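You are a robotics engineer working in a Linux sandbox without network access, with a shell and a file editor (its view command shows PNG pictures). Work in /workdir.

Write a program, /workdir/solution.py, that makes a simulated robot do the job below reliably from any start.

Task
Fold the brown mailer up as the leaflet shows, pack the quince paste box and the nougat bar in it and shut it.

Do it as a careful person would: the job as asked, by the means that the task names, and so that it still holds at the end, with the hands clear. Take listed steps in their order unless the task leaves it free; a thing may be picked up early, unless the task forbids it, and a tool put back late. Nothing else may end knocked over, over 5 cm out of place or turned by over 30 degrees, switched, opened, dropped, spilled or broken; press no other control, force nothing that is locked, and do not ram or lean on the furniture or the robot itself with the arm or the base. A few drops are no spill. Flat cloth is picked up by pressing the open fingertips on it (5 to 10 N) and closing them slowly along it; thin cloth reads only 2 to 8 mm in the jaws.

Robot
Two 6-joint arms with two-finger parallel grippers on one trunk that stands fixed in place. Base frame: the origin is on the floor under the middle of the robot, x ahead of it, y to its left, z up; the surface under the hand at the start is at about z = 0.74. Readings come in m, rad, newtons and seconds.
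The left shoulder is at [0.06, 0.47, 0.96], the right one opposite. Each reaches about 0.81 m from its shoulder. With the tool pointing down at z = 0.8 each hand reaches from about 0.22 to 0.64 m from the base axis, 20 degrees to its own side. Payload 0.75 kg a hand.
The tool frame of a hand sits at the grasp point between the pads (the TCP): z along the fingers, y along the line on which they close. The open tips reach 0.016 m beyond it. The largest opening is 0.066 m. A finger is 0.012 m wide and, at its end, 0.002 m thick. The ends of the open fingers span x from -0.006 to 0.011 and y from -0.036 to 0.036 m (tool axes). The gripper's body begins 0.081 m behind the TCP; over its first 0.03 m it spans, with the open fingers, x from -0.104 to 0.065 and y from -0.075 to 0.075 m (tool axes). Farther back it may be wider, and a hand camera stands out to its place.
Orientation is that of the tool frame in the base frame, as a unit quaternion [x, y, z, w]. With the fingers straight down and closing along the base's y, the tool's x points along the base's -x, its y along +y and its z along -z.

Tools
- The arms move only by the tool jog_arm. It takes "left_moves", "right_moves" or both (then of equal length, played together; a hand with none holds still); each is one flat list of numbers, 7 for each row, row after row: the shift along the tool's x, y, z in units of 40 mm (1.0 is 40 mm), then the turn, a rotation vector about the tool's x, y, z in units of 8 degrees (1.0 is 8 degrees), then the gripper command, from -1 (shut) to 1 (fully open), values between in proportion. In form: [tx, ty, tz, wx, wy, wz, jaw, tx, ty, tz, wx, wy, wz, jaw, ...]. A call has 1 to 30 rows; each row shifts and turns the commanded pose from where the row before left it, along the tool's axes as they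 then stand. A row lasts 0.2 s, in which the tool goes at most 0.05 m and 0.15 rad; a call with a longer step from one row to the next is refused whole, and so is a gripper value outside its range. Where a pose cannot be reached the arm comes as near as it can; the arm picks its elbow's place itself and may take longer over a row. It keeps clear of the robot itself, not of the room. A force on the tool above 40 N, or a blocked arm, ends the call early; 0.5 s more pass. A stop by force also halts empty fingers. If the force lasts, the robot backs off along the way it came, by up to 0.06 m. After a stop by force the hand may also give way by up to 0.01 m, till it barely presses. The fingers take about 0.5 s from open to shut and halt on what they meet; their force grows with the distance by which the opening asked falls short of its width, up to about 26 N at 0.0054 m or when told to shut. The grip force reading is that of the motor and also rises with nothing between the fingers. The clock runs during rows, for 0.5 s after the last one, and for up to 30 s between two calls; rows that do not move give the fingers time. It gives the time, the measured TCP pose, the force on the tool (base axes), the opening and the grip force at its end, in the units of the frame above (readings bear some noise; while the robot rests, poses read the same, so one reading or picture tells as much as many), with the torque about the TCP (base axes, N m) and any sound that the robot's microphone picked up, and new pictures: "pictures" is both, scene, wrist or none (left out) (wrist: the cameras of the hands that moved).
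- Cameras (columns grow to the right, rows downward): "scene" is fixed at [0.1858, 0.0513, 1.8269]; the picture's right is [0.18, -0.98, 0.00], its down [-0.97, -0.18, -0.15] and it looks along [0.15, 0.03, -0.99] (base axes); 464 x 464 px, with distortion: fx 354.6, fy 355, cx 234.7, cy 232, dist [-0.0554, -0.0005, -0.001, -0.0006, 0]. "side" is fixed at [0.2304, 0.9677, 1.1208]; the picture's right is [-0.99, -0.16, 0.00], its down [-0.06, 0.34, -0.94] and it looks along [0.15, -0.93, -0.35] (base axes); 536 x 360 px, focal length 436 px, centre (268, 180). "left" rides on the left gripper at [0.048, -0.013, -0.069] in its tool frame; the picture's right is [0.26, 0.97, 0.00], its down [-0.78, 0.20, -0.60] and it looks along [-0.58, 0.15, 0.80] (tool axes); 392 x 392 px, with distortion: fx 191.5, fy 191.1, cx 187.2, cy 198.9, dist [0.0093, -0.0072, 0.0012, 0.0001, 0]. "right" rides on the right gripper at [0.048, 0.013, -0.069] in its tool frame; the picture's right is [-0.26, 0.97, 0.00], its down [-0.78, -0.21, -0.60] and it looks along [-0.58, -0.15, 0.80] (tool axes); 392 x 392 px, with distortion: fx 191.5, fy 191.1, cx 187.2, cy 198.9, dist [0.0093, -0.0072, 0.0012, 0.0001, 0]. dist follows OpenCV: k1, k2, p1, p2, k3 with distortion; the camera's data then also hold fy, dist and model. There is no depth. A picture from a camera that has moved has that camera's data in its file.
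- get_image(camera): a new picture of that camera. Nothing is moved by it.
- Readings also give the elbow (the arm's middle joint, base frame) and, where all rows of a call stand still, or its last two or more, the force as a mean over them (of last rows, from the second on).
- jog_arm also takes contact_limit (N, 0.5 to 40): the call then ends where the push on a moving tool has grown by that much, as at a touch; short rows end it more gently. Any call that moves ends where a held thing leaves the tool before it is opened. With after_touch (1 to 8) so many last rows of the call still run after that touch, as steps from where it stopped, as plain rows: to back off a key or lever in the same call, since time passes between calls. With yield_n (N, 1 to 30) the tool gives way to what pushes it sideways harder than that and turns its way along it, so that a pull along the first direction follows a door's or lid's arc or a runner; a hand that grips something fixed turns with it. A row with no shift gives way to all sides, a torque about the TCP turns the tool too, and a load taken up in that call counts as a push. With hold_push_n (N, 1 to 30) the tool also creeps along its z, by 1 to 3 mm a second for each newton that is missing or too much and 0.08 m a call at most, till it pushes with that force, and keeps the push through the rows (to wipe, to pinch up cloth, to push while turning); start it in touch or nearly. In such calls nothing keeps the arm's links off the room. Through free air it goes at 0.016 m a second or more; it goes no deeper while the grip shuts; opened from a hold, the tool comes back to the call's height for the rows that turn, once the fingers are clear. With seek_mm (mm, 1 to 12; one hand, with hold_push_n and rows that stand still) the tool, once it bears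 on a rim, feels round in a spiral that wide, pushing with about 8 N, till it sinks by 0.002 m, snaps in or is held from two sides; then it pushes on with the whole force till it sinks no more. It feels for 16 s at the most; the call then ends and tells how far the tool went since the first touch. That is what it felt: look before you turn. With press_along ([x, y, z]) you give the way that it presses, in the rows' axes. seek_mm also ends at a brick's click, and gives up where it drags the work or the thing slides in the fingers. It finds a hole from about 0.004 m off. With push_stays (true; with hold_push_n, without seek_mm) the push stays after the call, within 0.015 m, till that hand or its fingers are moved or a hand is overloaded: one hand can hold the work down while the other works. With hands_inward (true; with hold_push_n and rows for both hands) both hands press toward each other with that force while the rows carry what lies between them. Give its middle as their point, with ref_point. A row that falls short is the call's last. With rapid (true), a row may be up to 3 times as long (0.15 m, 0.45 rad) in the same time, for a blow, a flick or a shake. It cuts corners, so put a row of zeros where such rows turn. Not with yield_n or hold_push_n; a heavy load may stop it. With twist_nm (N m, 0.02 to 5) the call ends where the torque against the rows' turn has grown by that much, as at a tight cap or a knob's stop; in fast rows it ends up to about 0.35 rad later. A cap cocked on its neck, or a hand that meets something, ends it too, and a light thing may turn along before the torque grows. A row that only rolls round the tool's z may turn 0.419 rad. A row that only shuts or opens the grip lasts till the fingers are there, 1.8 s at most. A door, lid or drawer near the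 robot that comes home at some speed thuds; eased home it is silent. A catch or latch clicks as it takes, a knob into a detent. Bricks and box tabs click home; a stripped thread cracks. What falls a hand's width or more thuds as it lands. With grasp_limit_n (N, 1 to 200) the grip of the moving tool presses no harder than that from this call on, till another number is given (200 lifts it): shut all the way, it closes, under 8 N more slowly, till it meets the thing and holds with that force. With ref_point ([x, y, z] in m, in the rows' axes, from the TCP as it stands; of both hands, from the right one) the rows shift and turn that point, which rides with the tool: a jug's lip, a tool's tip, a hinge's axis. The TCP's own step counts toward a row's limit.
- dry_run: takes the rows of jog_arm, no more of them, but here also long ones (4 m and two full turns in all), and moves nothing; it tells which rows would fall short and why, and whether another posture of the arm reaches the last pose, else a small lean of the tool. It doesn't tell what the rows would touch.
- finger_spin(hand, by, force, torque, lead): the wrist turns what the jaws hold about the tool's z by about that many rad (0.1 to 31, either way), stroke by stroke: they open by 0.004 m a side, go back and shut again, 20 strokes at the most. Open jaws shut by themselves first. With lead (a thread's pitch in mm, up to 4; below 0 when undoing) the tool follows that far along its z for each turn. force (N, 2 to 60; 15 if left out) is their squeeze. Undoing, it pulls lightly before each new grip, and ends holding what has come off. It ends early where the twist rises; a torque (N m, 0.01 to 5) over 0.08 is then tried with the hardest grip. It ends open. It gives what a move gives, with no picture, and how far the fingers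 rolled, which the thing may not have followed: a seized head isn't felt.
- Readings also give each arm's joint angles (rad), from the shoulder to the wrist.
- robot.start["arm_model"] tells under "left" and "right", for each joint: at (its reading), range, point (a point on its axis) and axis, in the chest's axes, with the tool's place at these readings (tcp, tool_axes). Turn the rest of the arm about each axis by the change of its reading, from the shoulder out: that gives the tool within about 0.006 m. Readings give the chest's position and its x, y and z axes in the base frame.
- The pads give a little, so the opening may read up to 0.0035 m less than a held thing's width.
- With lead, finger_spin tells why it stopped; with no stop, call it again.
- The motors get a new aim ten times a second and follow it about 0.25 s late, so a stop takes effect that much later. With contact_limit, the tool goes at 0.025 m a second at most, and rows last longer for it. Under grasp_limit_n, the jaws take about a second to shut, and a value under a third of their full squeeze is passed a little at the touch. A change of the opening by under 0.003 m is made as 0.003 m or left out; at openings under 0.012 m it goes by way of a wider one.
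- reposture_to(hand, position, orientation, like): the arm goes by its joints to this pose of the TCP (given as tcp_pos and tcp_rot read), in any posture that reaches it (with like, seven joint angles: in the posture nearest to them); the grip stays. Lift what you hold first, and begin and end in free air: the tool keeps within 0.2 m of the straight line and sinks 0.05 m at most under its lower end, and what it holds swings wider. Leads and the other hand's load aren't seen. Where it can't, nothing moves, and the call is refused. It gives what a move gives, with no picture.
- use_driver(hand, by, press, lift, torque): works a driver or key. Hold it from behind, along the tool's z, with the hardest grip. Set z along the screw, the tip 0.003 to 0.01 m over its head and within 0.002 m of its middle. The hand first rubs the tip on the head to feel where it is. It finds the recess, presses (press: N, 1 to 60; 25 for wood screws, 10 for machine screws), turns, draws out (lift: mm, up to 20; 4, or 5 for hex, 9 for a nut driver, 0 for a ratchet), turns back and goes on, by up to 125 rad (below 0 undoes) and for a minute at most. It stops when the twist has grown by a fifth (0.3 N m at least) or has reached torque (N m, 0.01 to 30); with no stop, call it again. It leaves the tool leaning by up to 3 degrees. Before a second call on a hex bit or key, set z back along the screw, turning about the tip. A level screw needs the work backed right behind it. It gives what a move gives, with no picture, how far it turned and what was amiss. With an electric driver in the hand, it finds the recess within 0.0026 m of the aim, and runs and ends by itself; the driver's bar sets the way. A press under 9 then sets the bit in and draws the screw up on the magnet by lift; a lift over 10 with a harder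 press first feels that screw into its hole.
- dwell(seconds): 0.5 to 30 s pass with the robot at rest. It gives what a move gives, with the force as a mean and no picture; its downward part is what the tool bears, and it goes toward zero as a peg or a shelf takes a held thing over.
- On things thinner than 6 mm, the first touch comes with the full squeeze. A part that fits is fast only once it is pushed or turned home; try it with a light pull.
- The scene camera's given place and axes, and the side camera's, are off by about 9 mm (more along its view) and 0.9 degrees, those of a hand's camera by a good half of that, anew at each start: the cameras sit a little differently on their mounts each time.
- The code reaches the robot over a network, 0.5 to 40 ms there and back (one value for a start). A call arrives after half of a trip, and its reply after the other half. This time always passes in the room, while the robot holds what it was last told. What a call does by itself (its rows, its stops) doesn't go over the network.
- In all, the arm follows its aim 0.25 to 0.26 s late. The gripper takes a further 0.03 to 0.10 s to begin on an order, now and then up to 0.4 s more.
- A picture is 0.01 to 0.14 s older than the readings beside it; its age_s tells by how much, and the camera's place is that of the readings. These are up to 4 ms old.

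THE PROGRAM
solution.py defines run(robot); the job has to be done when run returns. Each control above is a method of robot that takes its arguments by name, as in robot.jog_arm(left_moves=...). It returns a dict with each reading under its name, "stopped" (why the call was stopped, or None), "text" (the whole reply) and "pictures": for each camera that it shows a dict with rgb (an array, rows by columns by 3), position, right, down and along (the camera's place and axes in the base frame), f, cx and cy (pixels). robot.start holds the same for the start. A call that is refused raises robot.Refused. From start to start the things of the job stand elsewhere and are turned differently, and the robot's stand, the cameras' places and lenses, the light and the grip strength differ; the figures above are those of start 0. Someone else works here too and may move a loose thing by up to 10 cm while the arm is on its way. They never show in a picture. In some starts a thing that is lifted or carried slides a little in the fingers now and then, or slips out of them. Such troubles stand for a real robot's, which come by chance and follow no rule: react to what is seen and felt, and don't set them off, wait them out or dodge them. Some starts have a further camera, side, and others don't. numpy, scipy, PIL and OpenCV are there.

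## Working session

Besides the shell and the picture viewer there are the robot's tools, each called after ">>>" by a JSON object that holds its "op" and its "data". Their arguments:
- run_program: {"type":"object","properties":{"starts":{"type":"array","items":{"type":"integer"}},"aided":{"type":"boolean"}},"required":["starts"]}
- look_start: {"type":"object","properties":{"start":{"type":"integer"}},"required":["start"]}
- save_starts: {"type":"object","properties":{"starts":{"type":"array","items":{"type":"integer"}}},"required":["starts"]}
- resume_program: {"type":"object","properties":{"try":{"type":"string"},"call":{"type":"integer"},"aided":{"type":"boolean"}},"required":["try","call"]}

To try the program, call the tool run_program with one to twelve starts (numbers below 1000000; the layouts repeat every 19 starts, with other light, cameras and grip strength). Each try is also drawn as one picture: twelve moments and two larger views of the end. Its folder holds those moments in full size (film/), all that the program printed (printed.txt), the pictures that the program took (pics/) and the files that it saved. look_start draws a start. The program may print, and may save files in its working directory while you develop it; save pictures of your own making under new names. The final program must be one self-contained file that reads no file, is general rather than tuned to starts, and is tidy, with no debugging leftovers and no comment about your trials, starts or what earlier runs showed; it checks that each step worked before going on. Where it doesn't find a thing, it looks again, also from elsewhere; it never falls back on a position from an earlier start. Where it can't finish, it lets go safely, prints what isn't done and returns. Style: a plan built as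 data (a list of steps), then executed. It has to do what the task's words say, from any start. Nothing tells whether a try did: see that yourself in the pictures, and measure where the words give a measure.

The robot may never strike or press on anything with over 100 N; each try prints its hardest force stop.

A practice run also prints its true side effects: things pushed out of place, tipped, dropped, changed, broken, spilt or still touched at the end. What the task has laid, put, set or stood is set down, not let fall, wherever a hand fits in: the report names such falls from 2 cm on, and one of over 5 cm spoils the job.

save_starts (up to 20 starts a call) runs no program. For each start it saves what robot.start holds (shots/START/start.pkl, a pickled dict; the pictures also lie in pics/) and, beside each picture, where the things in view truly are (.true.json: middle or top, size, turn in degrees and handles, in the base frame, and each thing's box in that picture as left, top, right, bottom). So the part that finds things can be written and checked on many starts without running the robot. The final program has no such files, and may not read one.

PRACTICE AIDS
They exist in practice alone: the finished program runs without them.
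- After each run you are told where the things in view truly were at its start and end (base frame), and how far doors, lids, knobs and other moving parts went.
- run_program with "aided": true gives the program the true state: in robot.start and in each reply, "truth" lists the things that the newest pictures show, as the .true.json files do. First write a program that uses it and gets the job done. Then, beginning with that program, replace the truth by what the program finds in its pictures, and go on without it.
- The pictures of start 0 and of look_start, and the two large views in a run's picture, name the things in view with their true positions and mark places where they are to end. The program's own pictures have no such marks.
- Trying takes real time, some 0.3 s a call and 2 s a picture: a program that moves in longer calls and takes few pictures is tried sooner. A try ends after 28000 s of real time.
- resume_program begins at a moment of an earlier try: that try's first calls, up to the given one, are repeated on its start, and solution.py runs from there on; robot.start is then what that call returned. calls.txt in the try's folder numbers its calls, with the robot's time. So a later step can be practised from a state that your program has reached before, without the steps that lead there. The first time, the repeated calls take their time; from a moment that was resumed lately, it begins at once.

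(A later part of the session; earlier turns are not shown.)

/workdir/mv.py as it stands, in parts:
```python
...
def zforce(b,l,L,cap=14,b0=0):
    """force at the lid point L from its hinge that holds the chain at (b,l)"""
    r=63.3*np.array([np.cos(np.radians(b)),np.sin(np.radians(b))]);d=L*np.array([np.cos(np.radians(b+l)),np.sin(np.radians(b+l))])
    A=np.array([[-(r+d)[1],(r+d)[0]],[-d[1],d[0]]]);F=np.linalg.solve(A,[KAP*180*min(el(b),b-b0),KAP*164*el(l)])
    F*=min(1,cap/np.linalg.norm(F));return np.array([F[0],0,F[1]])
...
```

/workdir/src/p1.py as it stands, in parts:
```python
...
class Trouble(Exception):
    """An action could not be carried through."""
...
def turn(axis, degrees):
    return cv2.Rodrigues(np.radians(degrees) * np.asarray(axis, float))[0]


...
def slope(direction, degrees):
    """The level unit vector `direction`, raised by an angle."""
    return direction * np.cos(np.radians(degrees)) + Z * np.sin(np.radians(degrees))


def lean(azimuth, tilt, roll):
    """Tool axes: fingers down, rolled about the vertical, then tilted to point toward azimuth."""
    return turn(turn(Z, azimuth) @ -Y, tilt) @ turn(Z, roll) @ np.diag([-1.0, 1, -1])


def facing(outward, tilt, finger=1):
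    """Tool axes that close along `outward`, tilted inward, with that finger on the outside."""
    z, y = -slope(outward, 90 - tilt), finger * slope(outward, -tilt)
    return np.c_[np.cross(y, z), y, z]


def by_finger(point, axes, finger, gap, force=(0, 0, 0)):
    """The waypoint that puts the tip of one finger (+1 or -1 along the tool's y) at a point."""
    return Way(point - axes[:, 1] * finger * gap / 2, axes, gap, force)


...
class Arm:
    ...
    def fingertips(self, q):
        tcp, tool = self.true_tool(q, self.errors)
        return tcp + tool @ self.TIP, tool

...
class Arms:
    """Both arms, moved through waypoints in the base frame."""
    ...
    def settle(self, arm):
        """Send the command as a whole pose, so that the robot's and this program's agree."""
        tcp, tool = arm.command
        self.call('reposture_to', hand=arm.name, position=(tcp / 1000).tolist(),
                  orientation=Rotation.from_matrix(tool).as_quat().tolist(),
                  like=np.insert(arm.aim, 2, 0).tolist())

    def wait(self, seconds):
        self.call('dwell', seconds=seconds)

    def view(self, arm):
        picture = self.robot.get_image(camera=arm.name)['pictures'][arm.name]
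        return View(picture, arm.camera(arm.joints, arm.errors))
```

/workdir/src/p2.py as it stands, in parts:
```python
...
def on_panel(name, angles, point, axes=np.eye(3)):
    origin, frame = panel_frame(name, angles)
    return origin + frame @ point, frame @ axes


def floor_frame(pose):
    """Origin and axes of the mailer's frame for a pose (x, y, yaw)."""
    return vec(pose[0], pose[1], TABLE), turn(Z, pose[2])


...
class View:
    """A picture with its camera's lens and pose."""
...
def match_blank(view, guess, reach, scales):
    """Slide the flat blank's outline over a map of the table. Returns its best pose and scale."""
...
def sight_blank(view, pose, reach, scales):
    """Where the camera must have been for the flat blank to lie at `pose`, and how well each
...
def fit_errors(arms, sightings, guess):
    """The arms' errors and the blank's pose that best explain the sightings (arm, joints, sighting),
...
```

```bash
cd /workdir && python - <<'E'
from mv import *
for b,l,k in((140,-74,.9),(128,-66,.66),(108,-56,.33)): print((zforce(b,l,65,20)*k).round(1))
E
cd src && cat > p4.py <<'E'
# ---------------------------------------------------------------------------------------------
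# The job's state, and the hands as the actions see them

LOOKOUT = Way(vec(50, 215, 215), lean(-90, 27, -90), OPEN)


class Hand:
    """One arm, addressed in the mailer's frame, or in its mirror image if mirror is -1."""

    def __init__(self, job, side, mirror=1):
        self.job, self.arms, self.arm = job, job.arms, job.arms.arm[side]
        self.flip = np.diag([1.0, mirror, 1])

    def placed(self, ways):
        origin, axes = floor_frame(self.job.pose)
        axes = axes @ self.flip
        return {self.arm: [Way(origin + axes @ way.point, axes @ way.axes @ self.flip, way.gap, axes @ way.force)
                           for way in ways]}

    def goal(self):
        origin, axes = floor_frame(self.job.pose)
        axes = axes @ self.flip
        return (self.arm.goal[0] - origin) @ axes, axes.T @ self.arm.goal[1] @ self.flip

    def move(self, ways, **options):
        self.arms.move(self.placed(ways), **options)

    def travel(self, *ways):
        self.arms.travel(self.placed(ways))

    def hold(self, point, axes, gap, force, above=150):
        """Come down on a point and keep pressing on it."""
        self.travel(Way(point + above * Z, axes, gap))
        self.move([Way(point + 12 * Z, axes)])
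        forces = (0 * Z, force[2] * Z / 2, force[2] * Z, force)
        self.move([Way(point + 2 * Z, axes, gap, each) for each in forces], step=5)

    def lift_off(self, height=150):
        point, axes = self.goal()
        self.move([Way(point, axes, None, -12 * Z)] + [Way(point + z * Z, axes) for z in (1, 12, height)])

    def pinch(self, point, axes):
        self.move([Way(point, axes, gap) for gap in (22, 8, 0, 0, 0)])


class Job:
    """What is known of the work: the mailer's pose and crease angles, and where the goods lie."""

    def __init__(self, robot):
        self.robot, self.arms = robot, Arms(robot)
        self.pose, self.angles, self.scene = None, dict.fromkeys(list(PANELS)[1:], 0.0), None
        self.goods, self.latched = {}, set()

    def hands(self, side):
        """The hand on that side and the other one, both in the frame where that side is left."""
        return Hand(self, side, side), Hand(self, -side, side)

    def near_side(self):
        return 1 if self.pose[1] >= 0 else -1

    def chain(self):
        """The measured angles of the back wall, the lid and the tuck flap."""
        return {name: self.angles[name] for name in ('back', 'lid', 'tuck')}

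    def back_off(self):
        """Stop pressing, let go of any card and draw both hands back along their fingers."""
        for arm in self.arms.arm.values():
            for _ in range(2):
                point, axes = arm.goal
                gap = arm.gap if arm.gap > 20 or axes[2, 2] < -0.7 else 20
                away = np.clip((TABLE + 190 - point[2]) / max(-axes[2, 2], 0.1), 0, 120)
                back = point - away * axes[:, 2]
                try:
                    self.arms.move({arm: [Way(point, axes, gap)] * 3 + [Way(back, axes)]}, step=15)
                    self.arms.travel({arm: [Way(vec(*back[:2], max(back[2], TABLE + 190)), axes)]})
                    break
                except Trouble:
                    continue

    def park(self):
        ways = {}
        for side in SIDES.values():
            ways.update(Hand(self, side, side).placed([LOOKOUT]))
        self.arms.travel(ways)
        for arm in ways:
            self.arms.settle(arm)

    def scene_view(self):
        return View(self.robot.get_image(camera='scene')['pictures']['scene'], self.scene)

    def look(self, expected):
        """Measure the mailer from both hands and from above. `expected` names the creases that
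        have just been worked on, with the angles at which they should now rest."""
        self.park()
        views = [self.arms.view(arm) for arm in self.arms.arm.values()] + [self.scene_view()]
        self.pose, self.angles = track(views, self.pose, self.angles, expected)


# ---------------------------------------------------------------------------------------------
# Actions: getting ready

# Poses from which the hands' cameras see the flat blank: place, then the arguments of lean.
SURVEY = [(90, 170, 90, -180, 30, -165), (-20, 250, 140, -60, 55, 0), (-30, 130, 120, 0, 30, -180),
          (110, 210, 90, 60, 30, -120), (100, 150, 100, 0, 55, -120), (100, 140, 100, -120, 65, -15),
          (-30, 75, 120, -150, 60, 60), (0, 240, 130, -90, 65, -195), (10, 120, 80, 0, 30, 15),
          (120, 90, 70, -120, 15, 105)]
TABLE_MIDDLE = vec(330, 20, 0)


def calibrate(job, _):
    """Find the flat blank, and use its outline to measure the errors of the arms and cameras."""
    arms = list(job.arms.arm.values())
    job.pose, job.scene = TABLE_MIDDLE, None
    for arm in arms:
        arm.errors = np.zeros(18)
        job.arms.settle(arm)
    job.park()
    views = [job.scene_view()] + [job.arms.view(arm) for arm in arms]
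    guess = np.median([match_blank(view, TABLE_MIDDLE, 200, [1])[0] for view in views], axis=0)
    job.pose = vec(330, np.clip(guess[1] / 2, -50, 50), 0)
    sightings = []
    for x, y, z, *attitude in SURVEY:
        ways = {}
        for side in SIDES.values():
            hand, way = Hand(job, side, side), Way(vec(x, y, z), lean(*attitude), OPEN)
            between = Way(vec(x, max(y, 170), 170), way.axes)
            ways.update(hand.placed([between, way, way]))
        job.arms.travel(ways)
        for arm in arms:
            sighting = sight_blank(job.arms.view(arm), guess, 70, np.arange(0.85, 1.16, 0.05))
            if sighting:
                sightings.append((arm, arm.joints, sighting))
    errors, pose, misses = fit_errors(arms, sightings, guess)
    agreed = [arm for (arm, _, _), miss in zip(sightings, misses) if miss < 6]
    if min(agreed.count(arm) for arm in arms) < 7:
        raise Trouble('the cameras did not agree on where the blank lies')
    for arm in arms:
        arm.errors = errors[arm]
        arm.goal = arm.fingertips(arm.aim)
    job.pose = pose
    job.park()
    sighting = sight_blank(job.scene_view(), pose, 70, [1])
    if sighting is None:
        raise Trouble('the blank is not seen from above')
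    job.scene = sighting.camera


def flat_place(job):
    """Where both hands reach the lid of the flat blank."""
    return vec(min(job.pose[0], 318), np.clip(job.pose[1], -45, 45))


def folding_place(job):
    """Where both hands reach all walls, and a hand fits between the robot and the front wall."""
    return vec(378, np.clip(job.pose[1], -40, 40))


def drag(job, place):
    """Press two fingertips on the mailer's floor and slide it to a place, square to the robot."""
    hand, _ = job.hands(job.near_side())
    point, axes = vec(-5, 10, 0), lean(0, 0, 0)
    hand.hold(point, axes, OPEN, -15 * Z)
    start, axes = hand.arm.goal
    origin, frame = floor_frame(job.pose)
    end = vec(*place(job), TABLE) + (start - origin) @ frame
    pull = 9 * (end - start) / np.linalg.norm(end - start) - 15 * Z
    ways = [Way(start, axes, OPEN, pull)] + [Way(end, frame.T @ axes, OPEN, pull)] * 2
    job.arms.move({hand.arm: ways + [ways[-1]._replace(force=-15 * Z)]}, step=10, sweep=2)
    job.pose = vec(*place(job), 0)
    hand.lift_off()


# ---------------------------------------------------------------------------------------------
# Actions: the front and back walls

PINCH = facing(Y, 90)          # takes a panel by its faces from the left
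OVER_FLOOR = lean(0, 0, 179)   # with the bulky side of the hand away from the lid
BETWEEN_WALLS = lean(90, 8, -90)


def pry(hand, hinge, outward, radius, profile, finger=1):
    """Raise a flap that lies flat. One fingertip, pressed to the table, pushes on the flap's cut
    edge and carries it up by friction. The profile's rows give the flap's angle, the push toward
    the crease, the hand's tilt and the lifting force."""
    angles, pushes, tilts, lifts = np.array(profile, float).T
    edge, push = hinge + outward * radius, -pushes[0] * outward

    def tip(point, force=(0, 0, 0), tilt=tilts[0]):
        return by_finger(point, facing(outward, tilt, finger), finger, OPEN, force)

    def carry(angle):
        along, across = slope(outward, angle), slope(outward, angle + 90)
        force = across * np.interp(angle, angles, lifts) - along * np.interp(angle, angles, pushes)
        return tip(hinge + along * (radius - 1), force, np.interp(angle, angles, tilts))

    hand.travel(tip(edge + 10 * outward + 150 * Z))
    hand.move([tip(edge + 10 * outward + 90 * Z), tip(edge + 8 * outward + 12 * Z)])
    hand.move([tip(edge + 5 * outward + 4 * Z), tip(edge + 5 * outward, -2 * Z), tip(edge + 4 * outward - Z, -8 * Z),
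               tip(edge - Z, -4 * (Z + outward)), tip(edge - outward - Z, -min(pushes[0], 10) * outward - 4 * Z)]
              + [tip(edge - outward - Z, push - down * Z) for down in (13, 22, 22, 13, 5)], step=3)
    hand.move([carry(angle) for angle in np.linspace(0, angles[-1], int(angles[-1] / 5) + 1)]
              + [carry(angles[-1])] * 5, step=50)
    rest = slope(outward, 0.4 * angles[-1])
    hand.move([carry(angles[-1])._replace(force=0 * Z), carry(0.7 * angles[-1])._replace(force=0 * Z),
               tip(hinge + rest * (radius + 6)), tip(hinge + rest * (radius + 15) + 10 * Z)], step=8)
    hand.move([tip(hinge + rest * (radius + 15) + 130 * Z)])


def hold_lid(hand):
    hand.hold(vec(175, -55, 3), lean(90, 30, 90), OPEN, vec(0, 6, -24))


def pry_wing(job, side):
    work, other = job.hands(side)
    hold_lid(other)
    pry(work, vec(182, 82, 0), Y, 52.4, [(0, 14, 5, 0), (17, 14, 5, 1.5), (35, 14, 5, 2.2)])
    other.lift_off()


def lift_back_wall(job, side):
    """Scoop up the raised wing, take it between the fingers and lift lid and back wall with it."""
    work, other = job.hands(side)
    if job.angles['back'] < 8:
        hold_lid(other)
        hinge, axes, along = vec(182, 82, 1.5), facing(Y, 42), slope(Y, 48)

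        def tip(point, gap=OPEN):
            return by_finger(point, axes, 1, gap)

        work.travel(tip(vec(182, 150, 120)))
        work.move([tip(vec(182, 150, 25)), tip(vec(182, 145, 6))], step=15)
        work.move([tip(vec(182, 140, 1.5)), tip(vec(182, 122, 1.5))]
                  + [tip(hinge + 52 * slope(Y, a) - 15 * along - 1.5 * slope(Y, a + 90)) for a in (20, 30, 40, 48)]
                  + [tip(hinge + r * along - 2 * slope(Y, 138), gap) for r, gap in ((37, 43), (15, 23))], step=5)
        work.pinch(hinge + 15 * along, axes)
        other.lift_off(40)
        other.travel(Way(vec(-15, -30, 60), OVER_FLOOR))
        other.hold(vec(-15, -15, 0), OVER_FLOOR, OPEN, -26 * Z, above=40)
    else:
        other.hold(vec(-15, -15, 0), OVER_FLOOR, OPEN, -26 * Z)
        grip_lid(work, job.chain(), 182, 97)

    def grip(back, lid, wing, y=97, gap=0):
        return Way(*on_panel(('wing', 1), {'back': back, 'lid': lid, ('wing', 1): wing}, vec(182, y, 1.5), PINCH), gap)

    path = ((15, -8, 45), (35, -15, 35), (60, -20, 18), (80, -20, 5), (102, -20, 0))
    work.move([grip(*each) for each in path if each[0] > job.angles['back']], step=8, sweep=4.5)
    job.arms.wait(8)
    work.move([grip(80, -12, 0), grip(54, -3, 0)], step=8, sweep=4.5)
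    work.move([grip(54, -3, 0, y, 33) for y in (97, 97, 180)], step=20)
    other.lift_off()


def grip_lid(hand, angles, x, y):
    """Come in from the side over the wing and pinch the lid."""
    hand.travel(Way(*on_panel('lid', angles, vec(x, 190, 5), PINCH), OPEN))
    hand.move([Way(*on_panel('lid', angles, vec(x, each, 1.5), PINCH)) for each in (170, y)], step=20)
    hand.pinch(*on_panel('lid', angles, vec(x, y, 1.5), PINCH))


def hold_for_front(hand):
    hand.hold(vec(30, -58, 0), lean(90, 25, -90), 0, vec(-8, 0, -26))


def pry_front_wall(job, side):
    work, other = job.hands(side)
    hold_for_front(other)
    pry(work, vec(-56.5, -28, 0), -X, 61.3, [(0, 18, 5, 0), (17, 18, 5, 2.4), (52, 18, 5, 4.5)], finger=-1)
    other.lift_off()


def front_finger(angle, gap, force):
    """One finger behind the front wall, holding it at an angle."""
    tilt, depth = np.interp(angle, [22, 60], [8, 15]), np.interp(angle, [22, 60], [17, 12])
    across = slope(-X, angle + 90)
    point = vec(-56.5, 35, 1.5) + 61.3 * slope(-X, angle) - depth * slope(-X, max(angle, 90 - tilt)) - 1.5 * across
    return by_finger(point, turn(X, -15) @ facing(-X, tilt, -1), -1, gap, force * across)


def fold_front_wall(job, side):
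    """Card springs back, so the wall is bent far past upright and held there for a while."""
    work, other = job.hands(side)
    hold_for_front(other)
    start = front_finger(22, OPEN, 0)
    work.travel(by_finger(vec(-130, 35, 150), start.axes, -1, OPEN))
    work.move([by_finger(point, start.axes, -1, OPEN) for point in (vec(-130, 35, 30), vec(-124, 35, 8))], step=15)
    work.move([front_finger(angle, np.interp(angle, [60, 120], [OPEN, 33]),
                            np.interp(angle, [22, 60, 75, 80, 148], [0.8, 5, 5.8, 7.6, 12.6]))
               for angle in (22, *range(30, 141, 10), 148)], step=6)
    job.arms.wait(11)
    ways = [front_finger(angle, 33 if angle > 110 else OPEN, max(0, angle - 90) / 6) for angle in range(135, 74, -15)]
    work.move(ways + [ways[-1]._replace(point=ways[-1].point + vec(-5, 0, 100))], step=10)
    other.lift_off()


def lid_grip(back, lid, forward=0, up=0, y=66, gap=0):
    return Way(*on_panel('lid', {'back': back, 'lid': lid}, vec(185, y, 1.5), PINCH), gap, vec(forward, 0, up))


def fold_back_wall(job, side):
    """Bend the back wall far past upright by way of the lid, which is bent backward meanwhile."""
    work, other = job.hands(side)
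    other.hold(vec(-10, -5, 0), OVER_FLOOR, OPEN, vec(5, 0, -26))
    grip_lid(work, job.chain(), 185, 66)
    path = ((52, -15, -10, -10), (68, -38, -8, -8), (82, -54, -8, -8), (96, -64, -8, -9), (108, -70, -7, -10))
    work.move([lid_grip(*each) for each in path if each[0] > job.angles['back'] + 3], step=5, sweep=3)
    other.lift_off(80)
    other.move([Way(vec(-45, -40, 120), OVER_FLOOR), Way(vec(-45, -200, 150), OVER_FLOOR)])
    for each in ((130, -72, -4, -16), (146, -76, -2, -22), (158, -80, -2, -26)):
        work.move([lid_grip(*each)], step=5, sweep=3)
    job.arms.wait(12)
    path = ((140, -74, -2, -15), (128, -66, -3, -10), (108, -56, -2, -4), (92, -46))
    work.move([lid_grip(*each) for each in path], step=8, sweep=4.5)
    work.move([lid_grip(92, -46, y=y, gap=43) for y in (66, 66, 66, 180)], step=20)


def ear_finger(end, angle):
    """The shut fingers holding the ear of the front (end -1) or back (end 1) wall at an angle."""
    along = turn(Z, end * angle) @ Y
    across, yaw = end * np.cross(Z, along), (end > 0) * np.interp(angle, [0, 80], [0, 22])
    point = vec(end * 60 + 1.5, 90, 18) + 40 * along - across * np.interp(angle, [0, 60, 90], [10, 6, 5])
    return Way(point, lean(yaw - 90, 40, yaw - 90), 0, across * np.interp(angle, [0, 17, 125], [0, 1.2, 4.3]))


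def fold_ears(job, side):
    """The open hand that holds the floor also keeps the two walls from leaning in."""
    work, other = job.hands(side)
    other.hold(vec(0, -45, 0), BETWEEN_WALLS, OPEN, -20 * Z)
    for name, end, start in (('front ear', -1, vec(-102, 120, 17)), ('back ear', 1, vec(126, 113, 17))):
        if job.angles[name, side] < EAR_IN:
            axes = ear_finger(end, 0).axes
            work.travel(Way(start + vec(0, 90, 45), axes, 0))
            work.move([Way(start + vec(0, 35, 5), axes), Way(start, axes)], step=20)
            work.move([ear_finger(end, angle) for angle in (*range(-20, 101, 20), 112, 125)], step=8)
            job.arms.wait(10)
            ways = [ear_finger(end, angle)._replace(force=0 * Z) for angle in (100, 75, 55)]
            work.move(ways + [ways[-1]._replace(point=ways[-1].point + vec(0, 80, 45))], step=15)
    other.lift_off()


def hold_between_walls(hand):
    hand.hold(vec(0, -45, 0), BETWEEN_WALLS, 16, vec(0, 5, -26))


def square_walls(job, side):
    """Within some ten degrees a crease stays where it is put: set both walls upright."""
    work, other = job.hands(side)
    hold_between_walls(other)
    if job.angles['front'] < UPRIGHT:
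        axes = turn(X, -15) @ facing(-X, 8, -1)

        def behind(angle, rise=0):
            point = vec(-56.5, 45, 1.5 + rise) + 48 * slope(-X, angle) - 1.5 * slope(-X, angle + 90)
            return by_finger(point, axes, -1, 43)

        work.travel(behind(58, 120))
        work.move([behind(58)])
        work.move([behind(92)] * 2, step=6)
        work.move([behind(75), behind(75, 120)])
    if job.angles['back'] < UPRIGHT:
        work.travel(LOOKOUT)
        grip_lid(work, job.chain(), 185, 72)
        work.move([lid_grip(91, -46, -2, -2, y=72)] * 2, step=5, sweep=3)
        work.move([lid_grip(91, -46, y=y, gap=43) for y in (72, 72, 72, 180)], step=20)
    other.lift_off()


# ---------------------------------------------------------------------------------------------
# Actions: the side walls

def pry_side_wall(job, side):
    """The hand first tilts about its inner fingertip, which keeps the outer wall down."""
    work, other = job.hands(side)
    hold_between_walls(other)
    pry(work, vec(0, 159.5, 0), Y, 62.1, [(0, 7, 4.5, 0), (10, 9.5, -5.5, 0.4), (20, 12, -5.5, 0.8),
                                          (30, 12, -5.5, 1.2), (45, 12, -0.5, 1.6), (60, 8, 4.5, 1.9)])
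    other.lift_off()


def rolling_finger(outer, top, inner, lever, tilt, gap, force):
    """The inner fingertip bearing on the inner wall, `lever` from its crease. With no gap given,
    the outer finger stands against the upright outer wall."""
    axes, flank, angle = facing(Y, tilt), 118 - tilt, outer + top + inner
    end, _ = on_panel(('inner', 1), {('outer', 1): outer, ('top', 1): top, ('inner', 1): inner}, 221.6 * Y)
    point = end - slope(Y, max(angle, flank)) * min(58.6 - lever, (end[2] - 3) / slope(Y, flank)[2] if angle < flank else 99)
    point = point + axes[:, 1] * np.interp(angle + tilt, [180, 225], [2, 0])
    if gap is None:
        gap = (94.6 - point[1]) / np.cos(np.radians(tilt))
    return by_finger(point, axes, -1, gap, slope(Y, angle + 90) * force)


ROLL_UP = [(0, 1, 23, 39, 40, 0, 0), (6, 4, 31, 39, 41, 0, 1), (13, 7, 38, 39, 42, 0, 2), (24, 10, 43, 39, 46, 0, 2),
           (40, 10, 42, 35, 50, 0, 2), (58, 10, 42, 28, 45, 10, 3), (76, 10, 42, 20, 38, 18, 4),
           (90, 15, 44, 15, 30, 20, 8), (90, 45, 46, 14, 30, None, 9), (90, 70, 46, 14, 30, None, 9),
           (90, 98, 46, 14, 30, None, 9)]
ROLL_IN = [(90, 95, 58, 24, 18, None, 6), (90, 92, 72, 34, 5, None, 3)]


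def roll_side_wall(job, side):
    """Raise the outer wall, roll the inner wall over the ears, squeeze the two together and press
    the roll down till its tabs click into the floor."""
    work, other = job.hands(side)
    hold_between_walls(other)
    start = rolling_finger(*ROLL_UP[0])
    work.travel(start._replace(point=start.point + vec(0, 35, 80)))
    work.move([start._replace(point=start.point + vec(0, 25, 4))])
    for each in ROLL_UP:
        work.move([rolling_finger(*each)], step=6, sweep=4)
    job.arms.wait(8)
    for each in ROLL_IN:
        work.move([rolling_finger(*each)], step=6, sweep=4)
    job.arms.heard, down = '', lean(0, 0, 0)
    for gap, z in ((25, 28), (29, 12), (25, 12), (22, 12), (19, 12), (16, 12), (12, 12), (9, 12)):
        work.move([by_finger(vec(0, 95, z), down, 1, gap)] * 2, step=5)
    work.move([Way(vec(0, 89, 13), down, 33)] * 3 + [Way(vec(0, 89, 120), down)], step=15)
    other.lift_off()
    other.travel(Way(vec(0, -200, 200), BETWEEN_WALLS))
    across = lean(0, 0, 90)
    work.travel(Way(vec(0, 88, 120), across, 60))
    job.arms.settle(work.arm)
    work.move([Way(vec(0, 88, 75), across)], step=15)
    work.move([Way(vec(0, 88, 66), across, 60, -force * Z) for force in (0, 8, 16, 22, 22, 22, 10, 0)], step=4)
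    work.move([Way(vec(0, 88, 150), across)])
    if 'click' in job.arms.heard:
        job.latched.add(side)


# ---------------------------------------------------------------------------------------------
# Actions: the lid

def fold_wing(job, side):
    """Turn the wing up between the fingers, then push it over and squeeze it flat on the lid."""
    work, other = job.hands(side)
    chain, start = job.chain(), job.angles['wing', side]
    other.hold(vec(-5, -20, 0), lean(60, 8, 180), 0, vec(0, 3, -24))

    def grip(wing, y, gap):
        point, axes = vec(180 + (y - 107) * 0.466, y, 1.5), turn(Z, -25) @ PINCH
        return Way(*on_panel(('wing', 1), {**chain, ('wing', 1): wing}, point, axes), gap)

    def astride(y, gap, force=0):
        return by_finger(*on_panel('lid', chain, vec(182, y, -1.5), PINCH), 1, gap, -force * Y)

    if start < 45:
        work.travel(grip(start, 185, 43))
        work.move([grip(start, 107, 43)], step=20)
        work.pinch(*grip(start, 107, 0)[:2])
        work.move([grip(wing, 107, 0) for wing in (20, 35, 50, 65, 80, 92) if wing > start], sweep=4.5)
        job.arms.wait(7)
        work.move([grip(75, 107, 0), grip(55, 107, 0)], sweep=4.5)
        work.move([grip(55, 107, 23)] * 3 + [grip(55, 165, 23)], step=15)
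        work.move([astride(160, 31)])
    else:
        work.travel(astride(170, 31))
    path = ((120, 31, 0), (105, 34, 2), (95, 39, 3), (83, 42, 5), (65, 42, 6), (45, 42, 6), (30, 42, 2), (30, 34, 0),
            (30, 27, 0))
    work.move([astride(*each) for each in path for _ in range(3)], step=6)
    job.arms.wait(10)
    work.move([astride(30, 64)] * 3 + [astride(175, 64)], step=15)
    other.lift_off()


def hold_by_side_wall(hand):
    """The flank of the shut fingers lies on the side wall's top."""
    hand.hold(vec(-5, -88.5, 67.5), lean(90, 72, 0), 0, vec(0, 3, -20), above=60)


def crease_tuck(job, side):
    """Take the tuck flap from the side and carry it forward, bending it and the lid."""
    work, other = job.hands(side)
    chain = job.chain()

    def grip(lid, tuck, y=63, gap=0):
        angles = {**chain, 'lid': lid, 'tuck': tuck}
        return Way(*on_panel('tuck', angles, vec(262, y, 1.5), PINCH @ turn(Z, 180)), gap)

    hold_by_side_wall(other)
    work.travel(grip(chain['lid'], chain['tuck'], 160, 43))
    work.move([grip(chain['lid'], chain['tuck'], 63, 43)], step=20)
    work.pinch(*grip(chain['lid'], chain['tuck'])[:2])
    path = ((-35, 12), (-20, 30), (0, 48), (15, 60), (25, 68), (35, 76), (42, 80), (50, 85))
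    work.move([grip(*each) for each in path if each[0] > chain['lid']], step=10, sweep=4.5)
    job.arms.wait(9)
    work.move([grip(32, 66), grip(14, 49)], step=10, sweep=4.5)
    work.move([grip(14, 49, y, 26) for y in (63, 63, 63, 170)], step=15)
    other.lift_off(60)


def shutting_finger(panel, lid, tuck, lever, tilt, gap, force):
    """The front finger on the outside of the tuck flap, or the rear finger on the lid."""
    crease, finger = (229, -1) if panel == 'tuck' else (119.8, 1)
    point, frame = on_panel(panel, {'back': 90, 'lid': lid, 'tuck': tuck}, vec(crease + lever, -30, 0))
    axes = turn(X, -26) @ lean(0, tilt, -90)
    lift = 2.5 * (frame[2, 2] ** 2 if panel == 'tuck' else 1)
    return by_finger(point + lift * Z, axes, finger * np.sign(axes[0, 1]), gap, frame[:, 2] * force)


SHUTTING = [('tuck', 20, 49, 35, 0, 45, 0), ('tuck', 36, 56, 35, 3, 45, 1), ('tuck', 45, 62, 35, 7, 45, 2),
            ('tuck', 57, 75, 33, 16, 45, 3), ('tuck', 59, 95, 33, 18, 45, 5), ('tuck', 60, 113, 33, 18, 45, 6),
            ('tuck', 65, 111, 31, 20, 45, 6), ('tuck', 70, 108, 28, 22, 45, 6),
            ('lid', 71, 0, 64, 20, 52, 4), ('lid', 78, 0, 64, 10, 60, 5), ('lid', 85, 0, 64, 3, 64, 6),
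            ('lid', 90, 0, 64, 0, 64, 10)]


def shut_lid(job, side):
    """One finger steers the tuck flap in behind the front wall; the other then presses the lid."""
    work, other = job.hands(side)
    lid = min(job.angles['lid'], 55)
    hold_by_side_wall(other)
    start = shutting_finger('tuck', lid - 7, job.angles['tuck'] - 4, 35, 0, 45, 0)
    work.travel(start._replace(point=start.point + vec(-10, 190, 30)))
    work.move([start._replace(point=start.point + 20 * Z)])
    work.move([start], step=6)
    for each in SHUTTING:
        if each[1] > lid:
            work.move([shutting_finger(*each)], step=6, sweep=3.5)
    job.arms.wait(12)
    point, axes = work.goal()
    work.move([Way(point + shift, axes) for shift in (0 * Z, 30 * Z, vec(0, 100, 100))], step=10)
    other.lift_off(60)


E
```

```text
[ -2.    0.  -15.4]
[ -2.5   0.  -11.1]
[-2.4  0.  -5.2]
```

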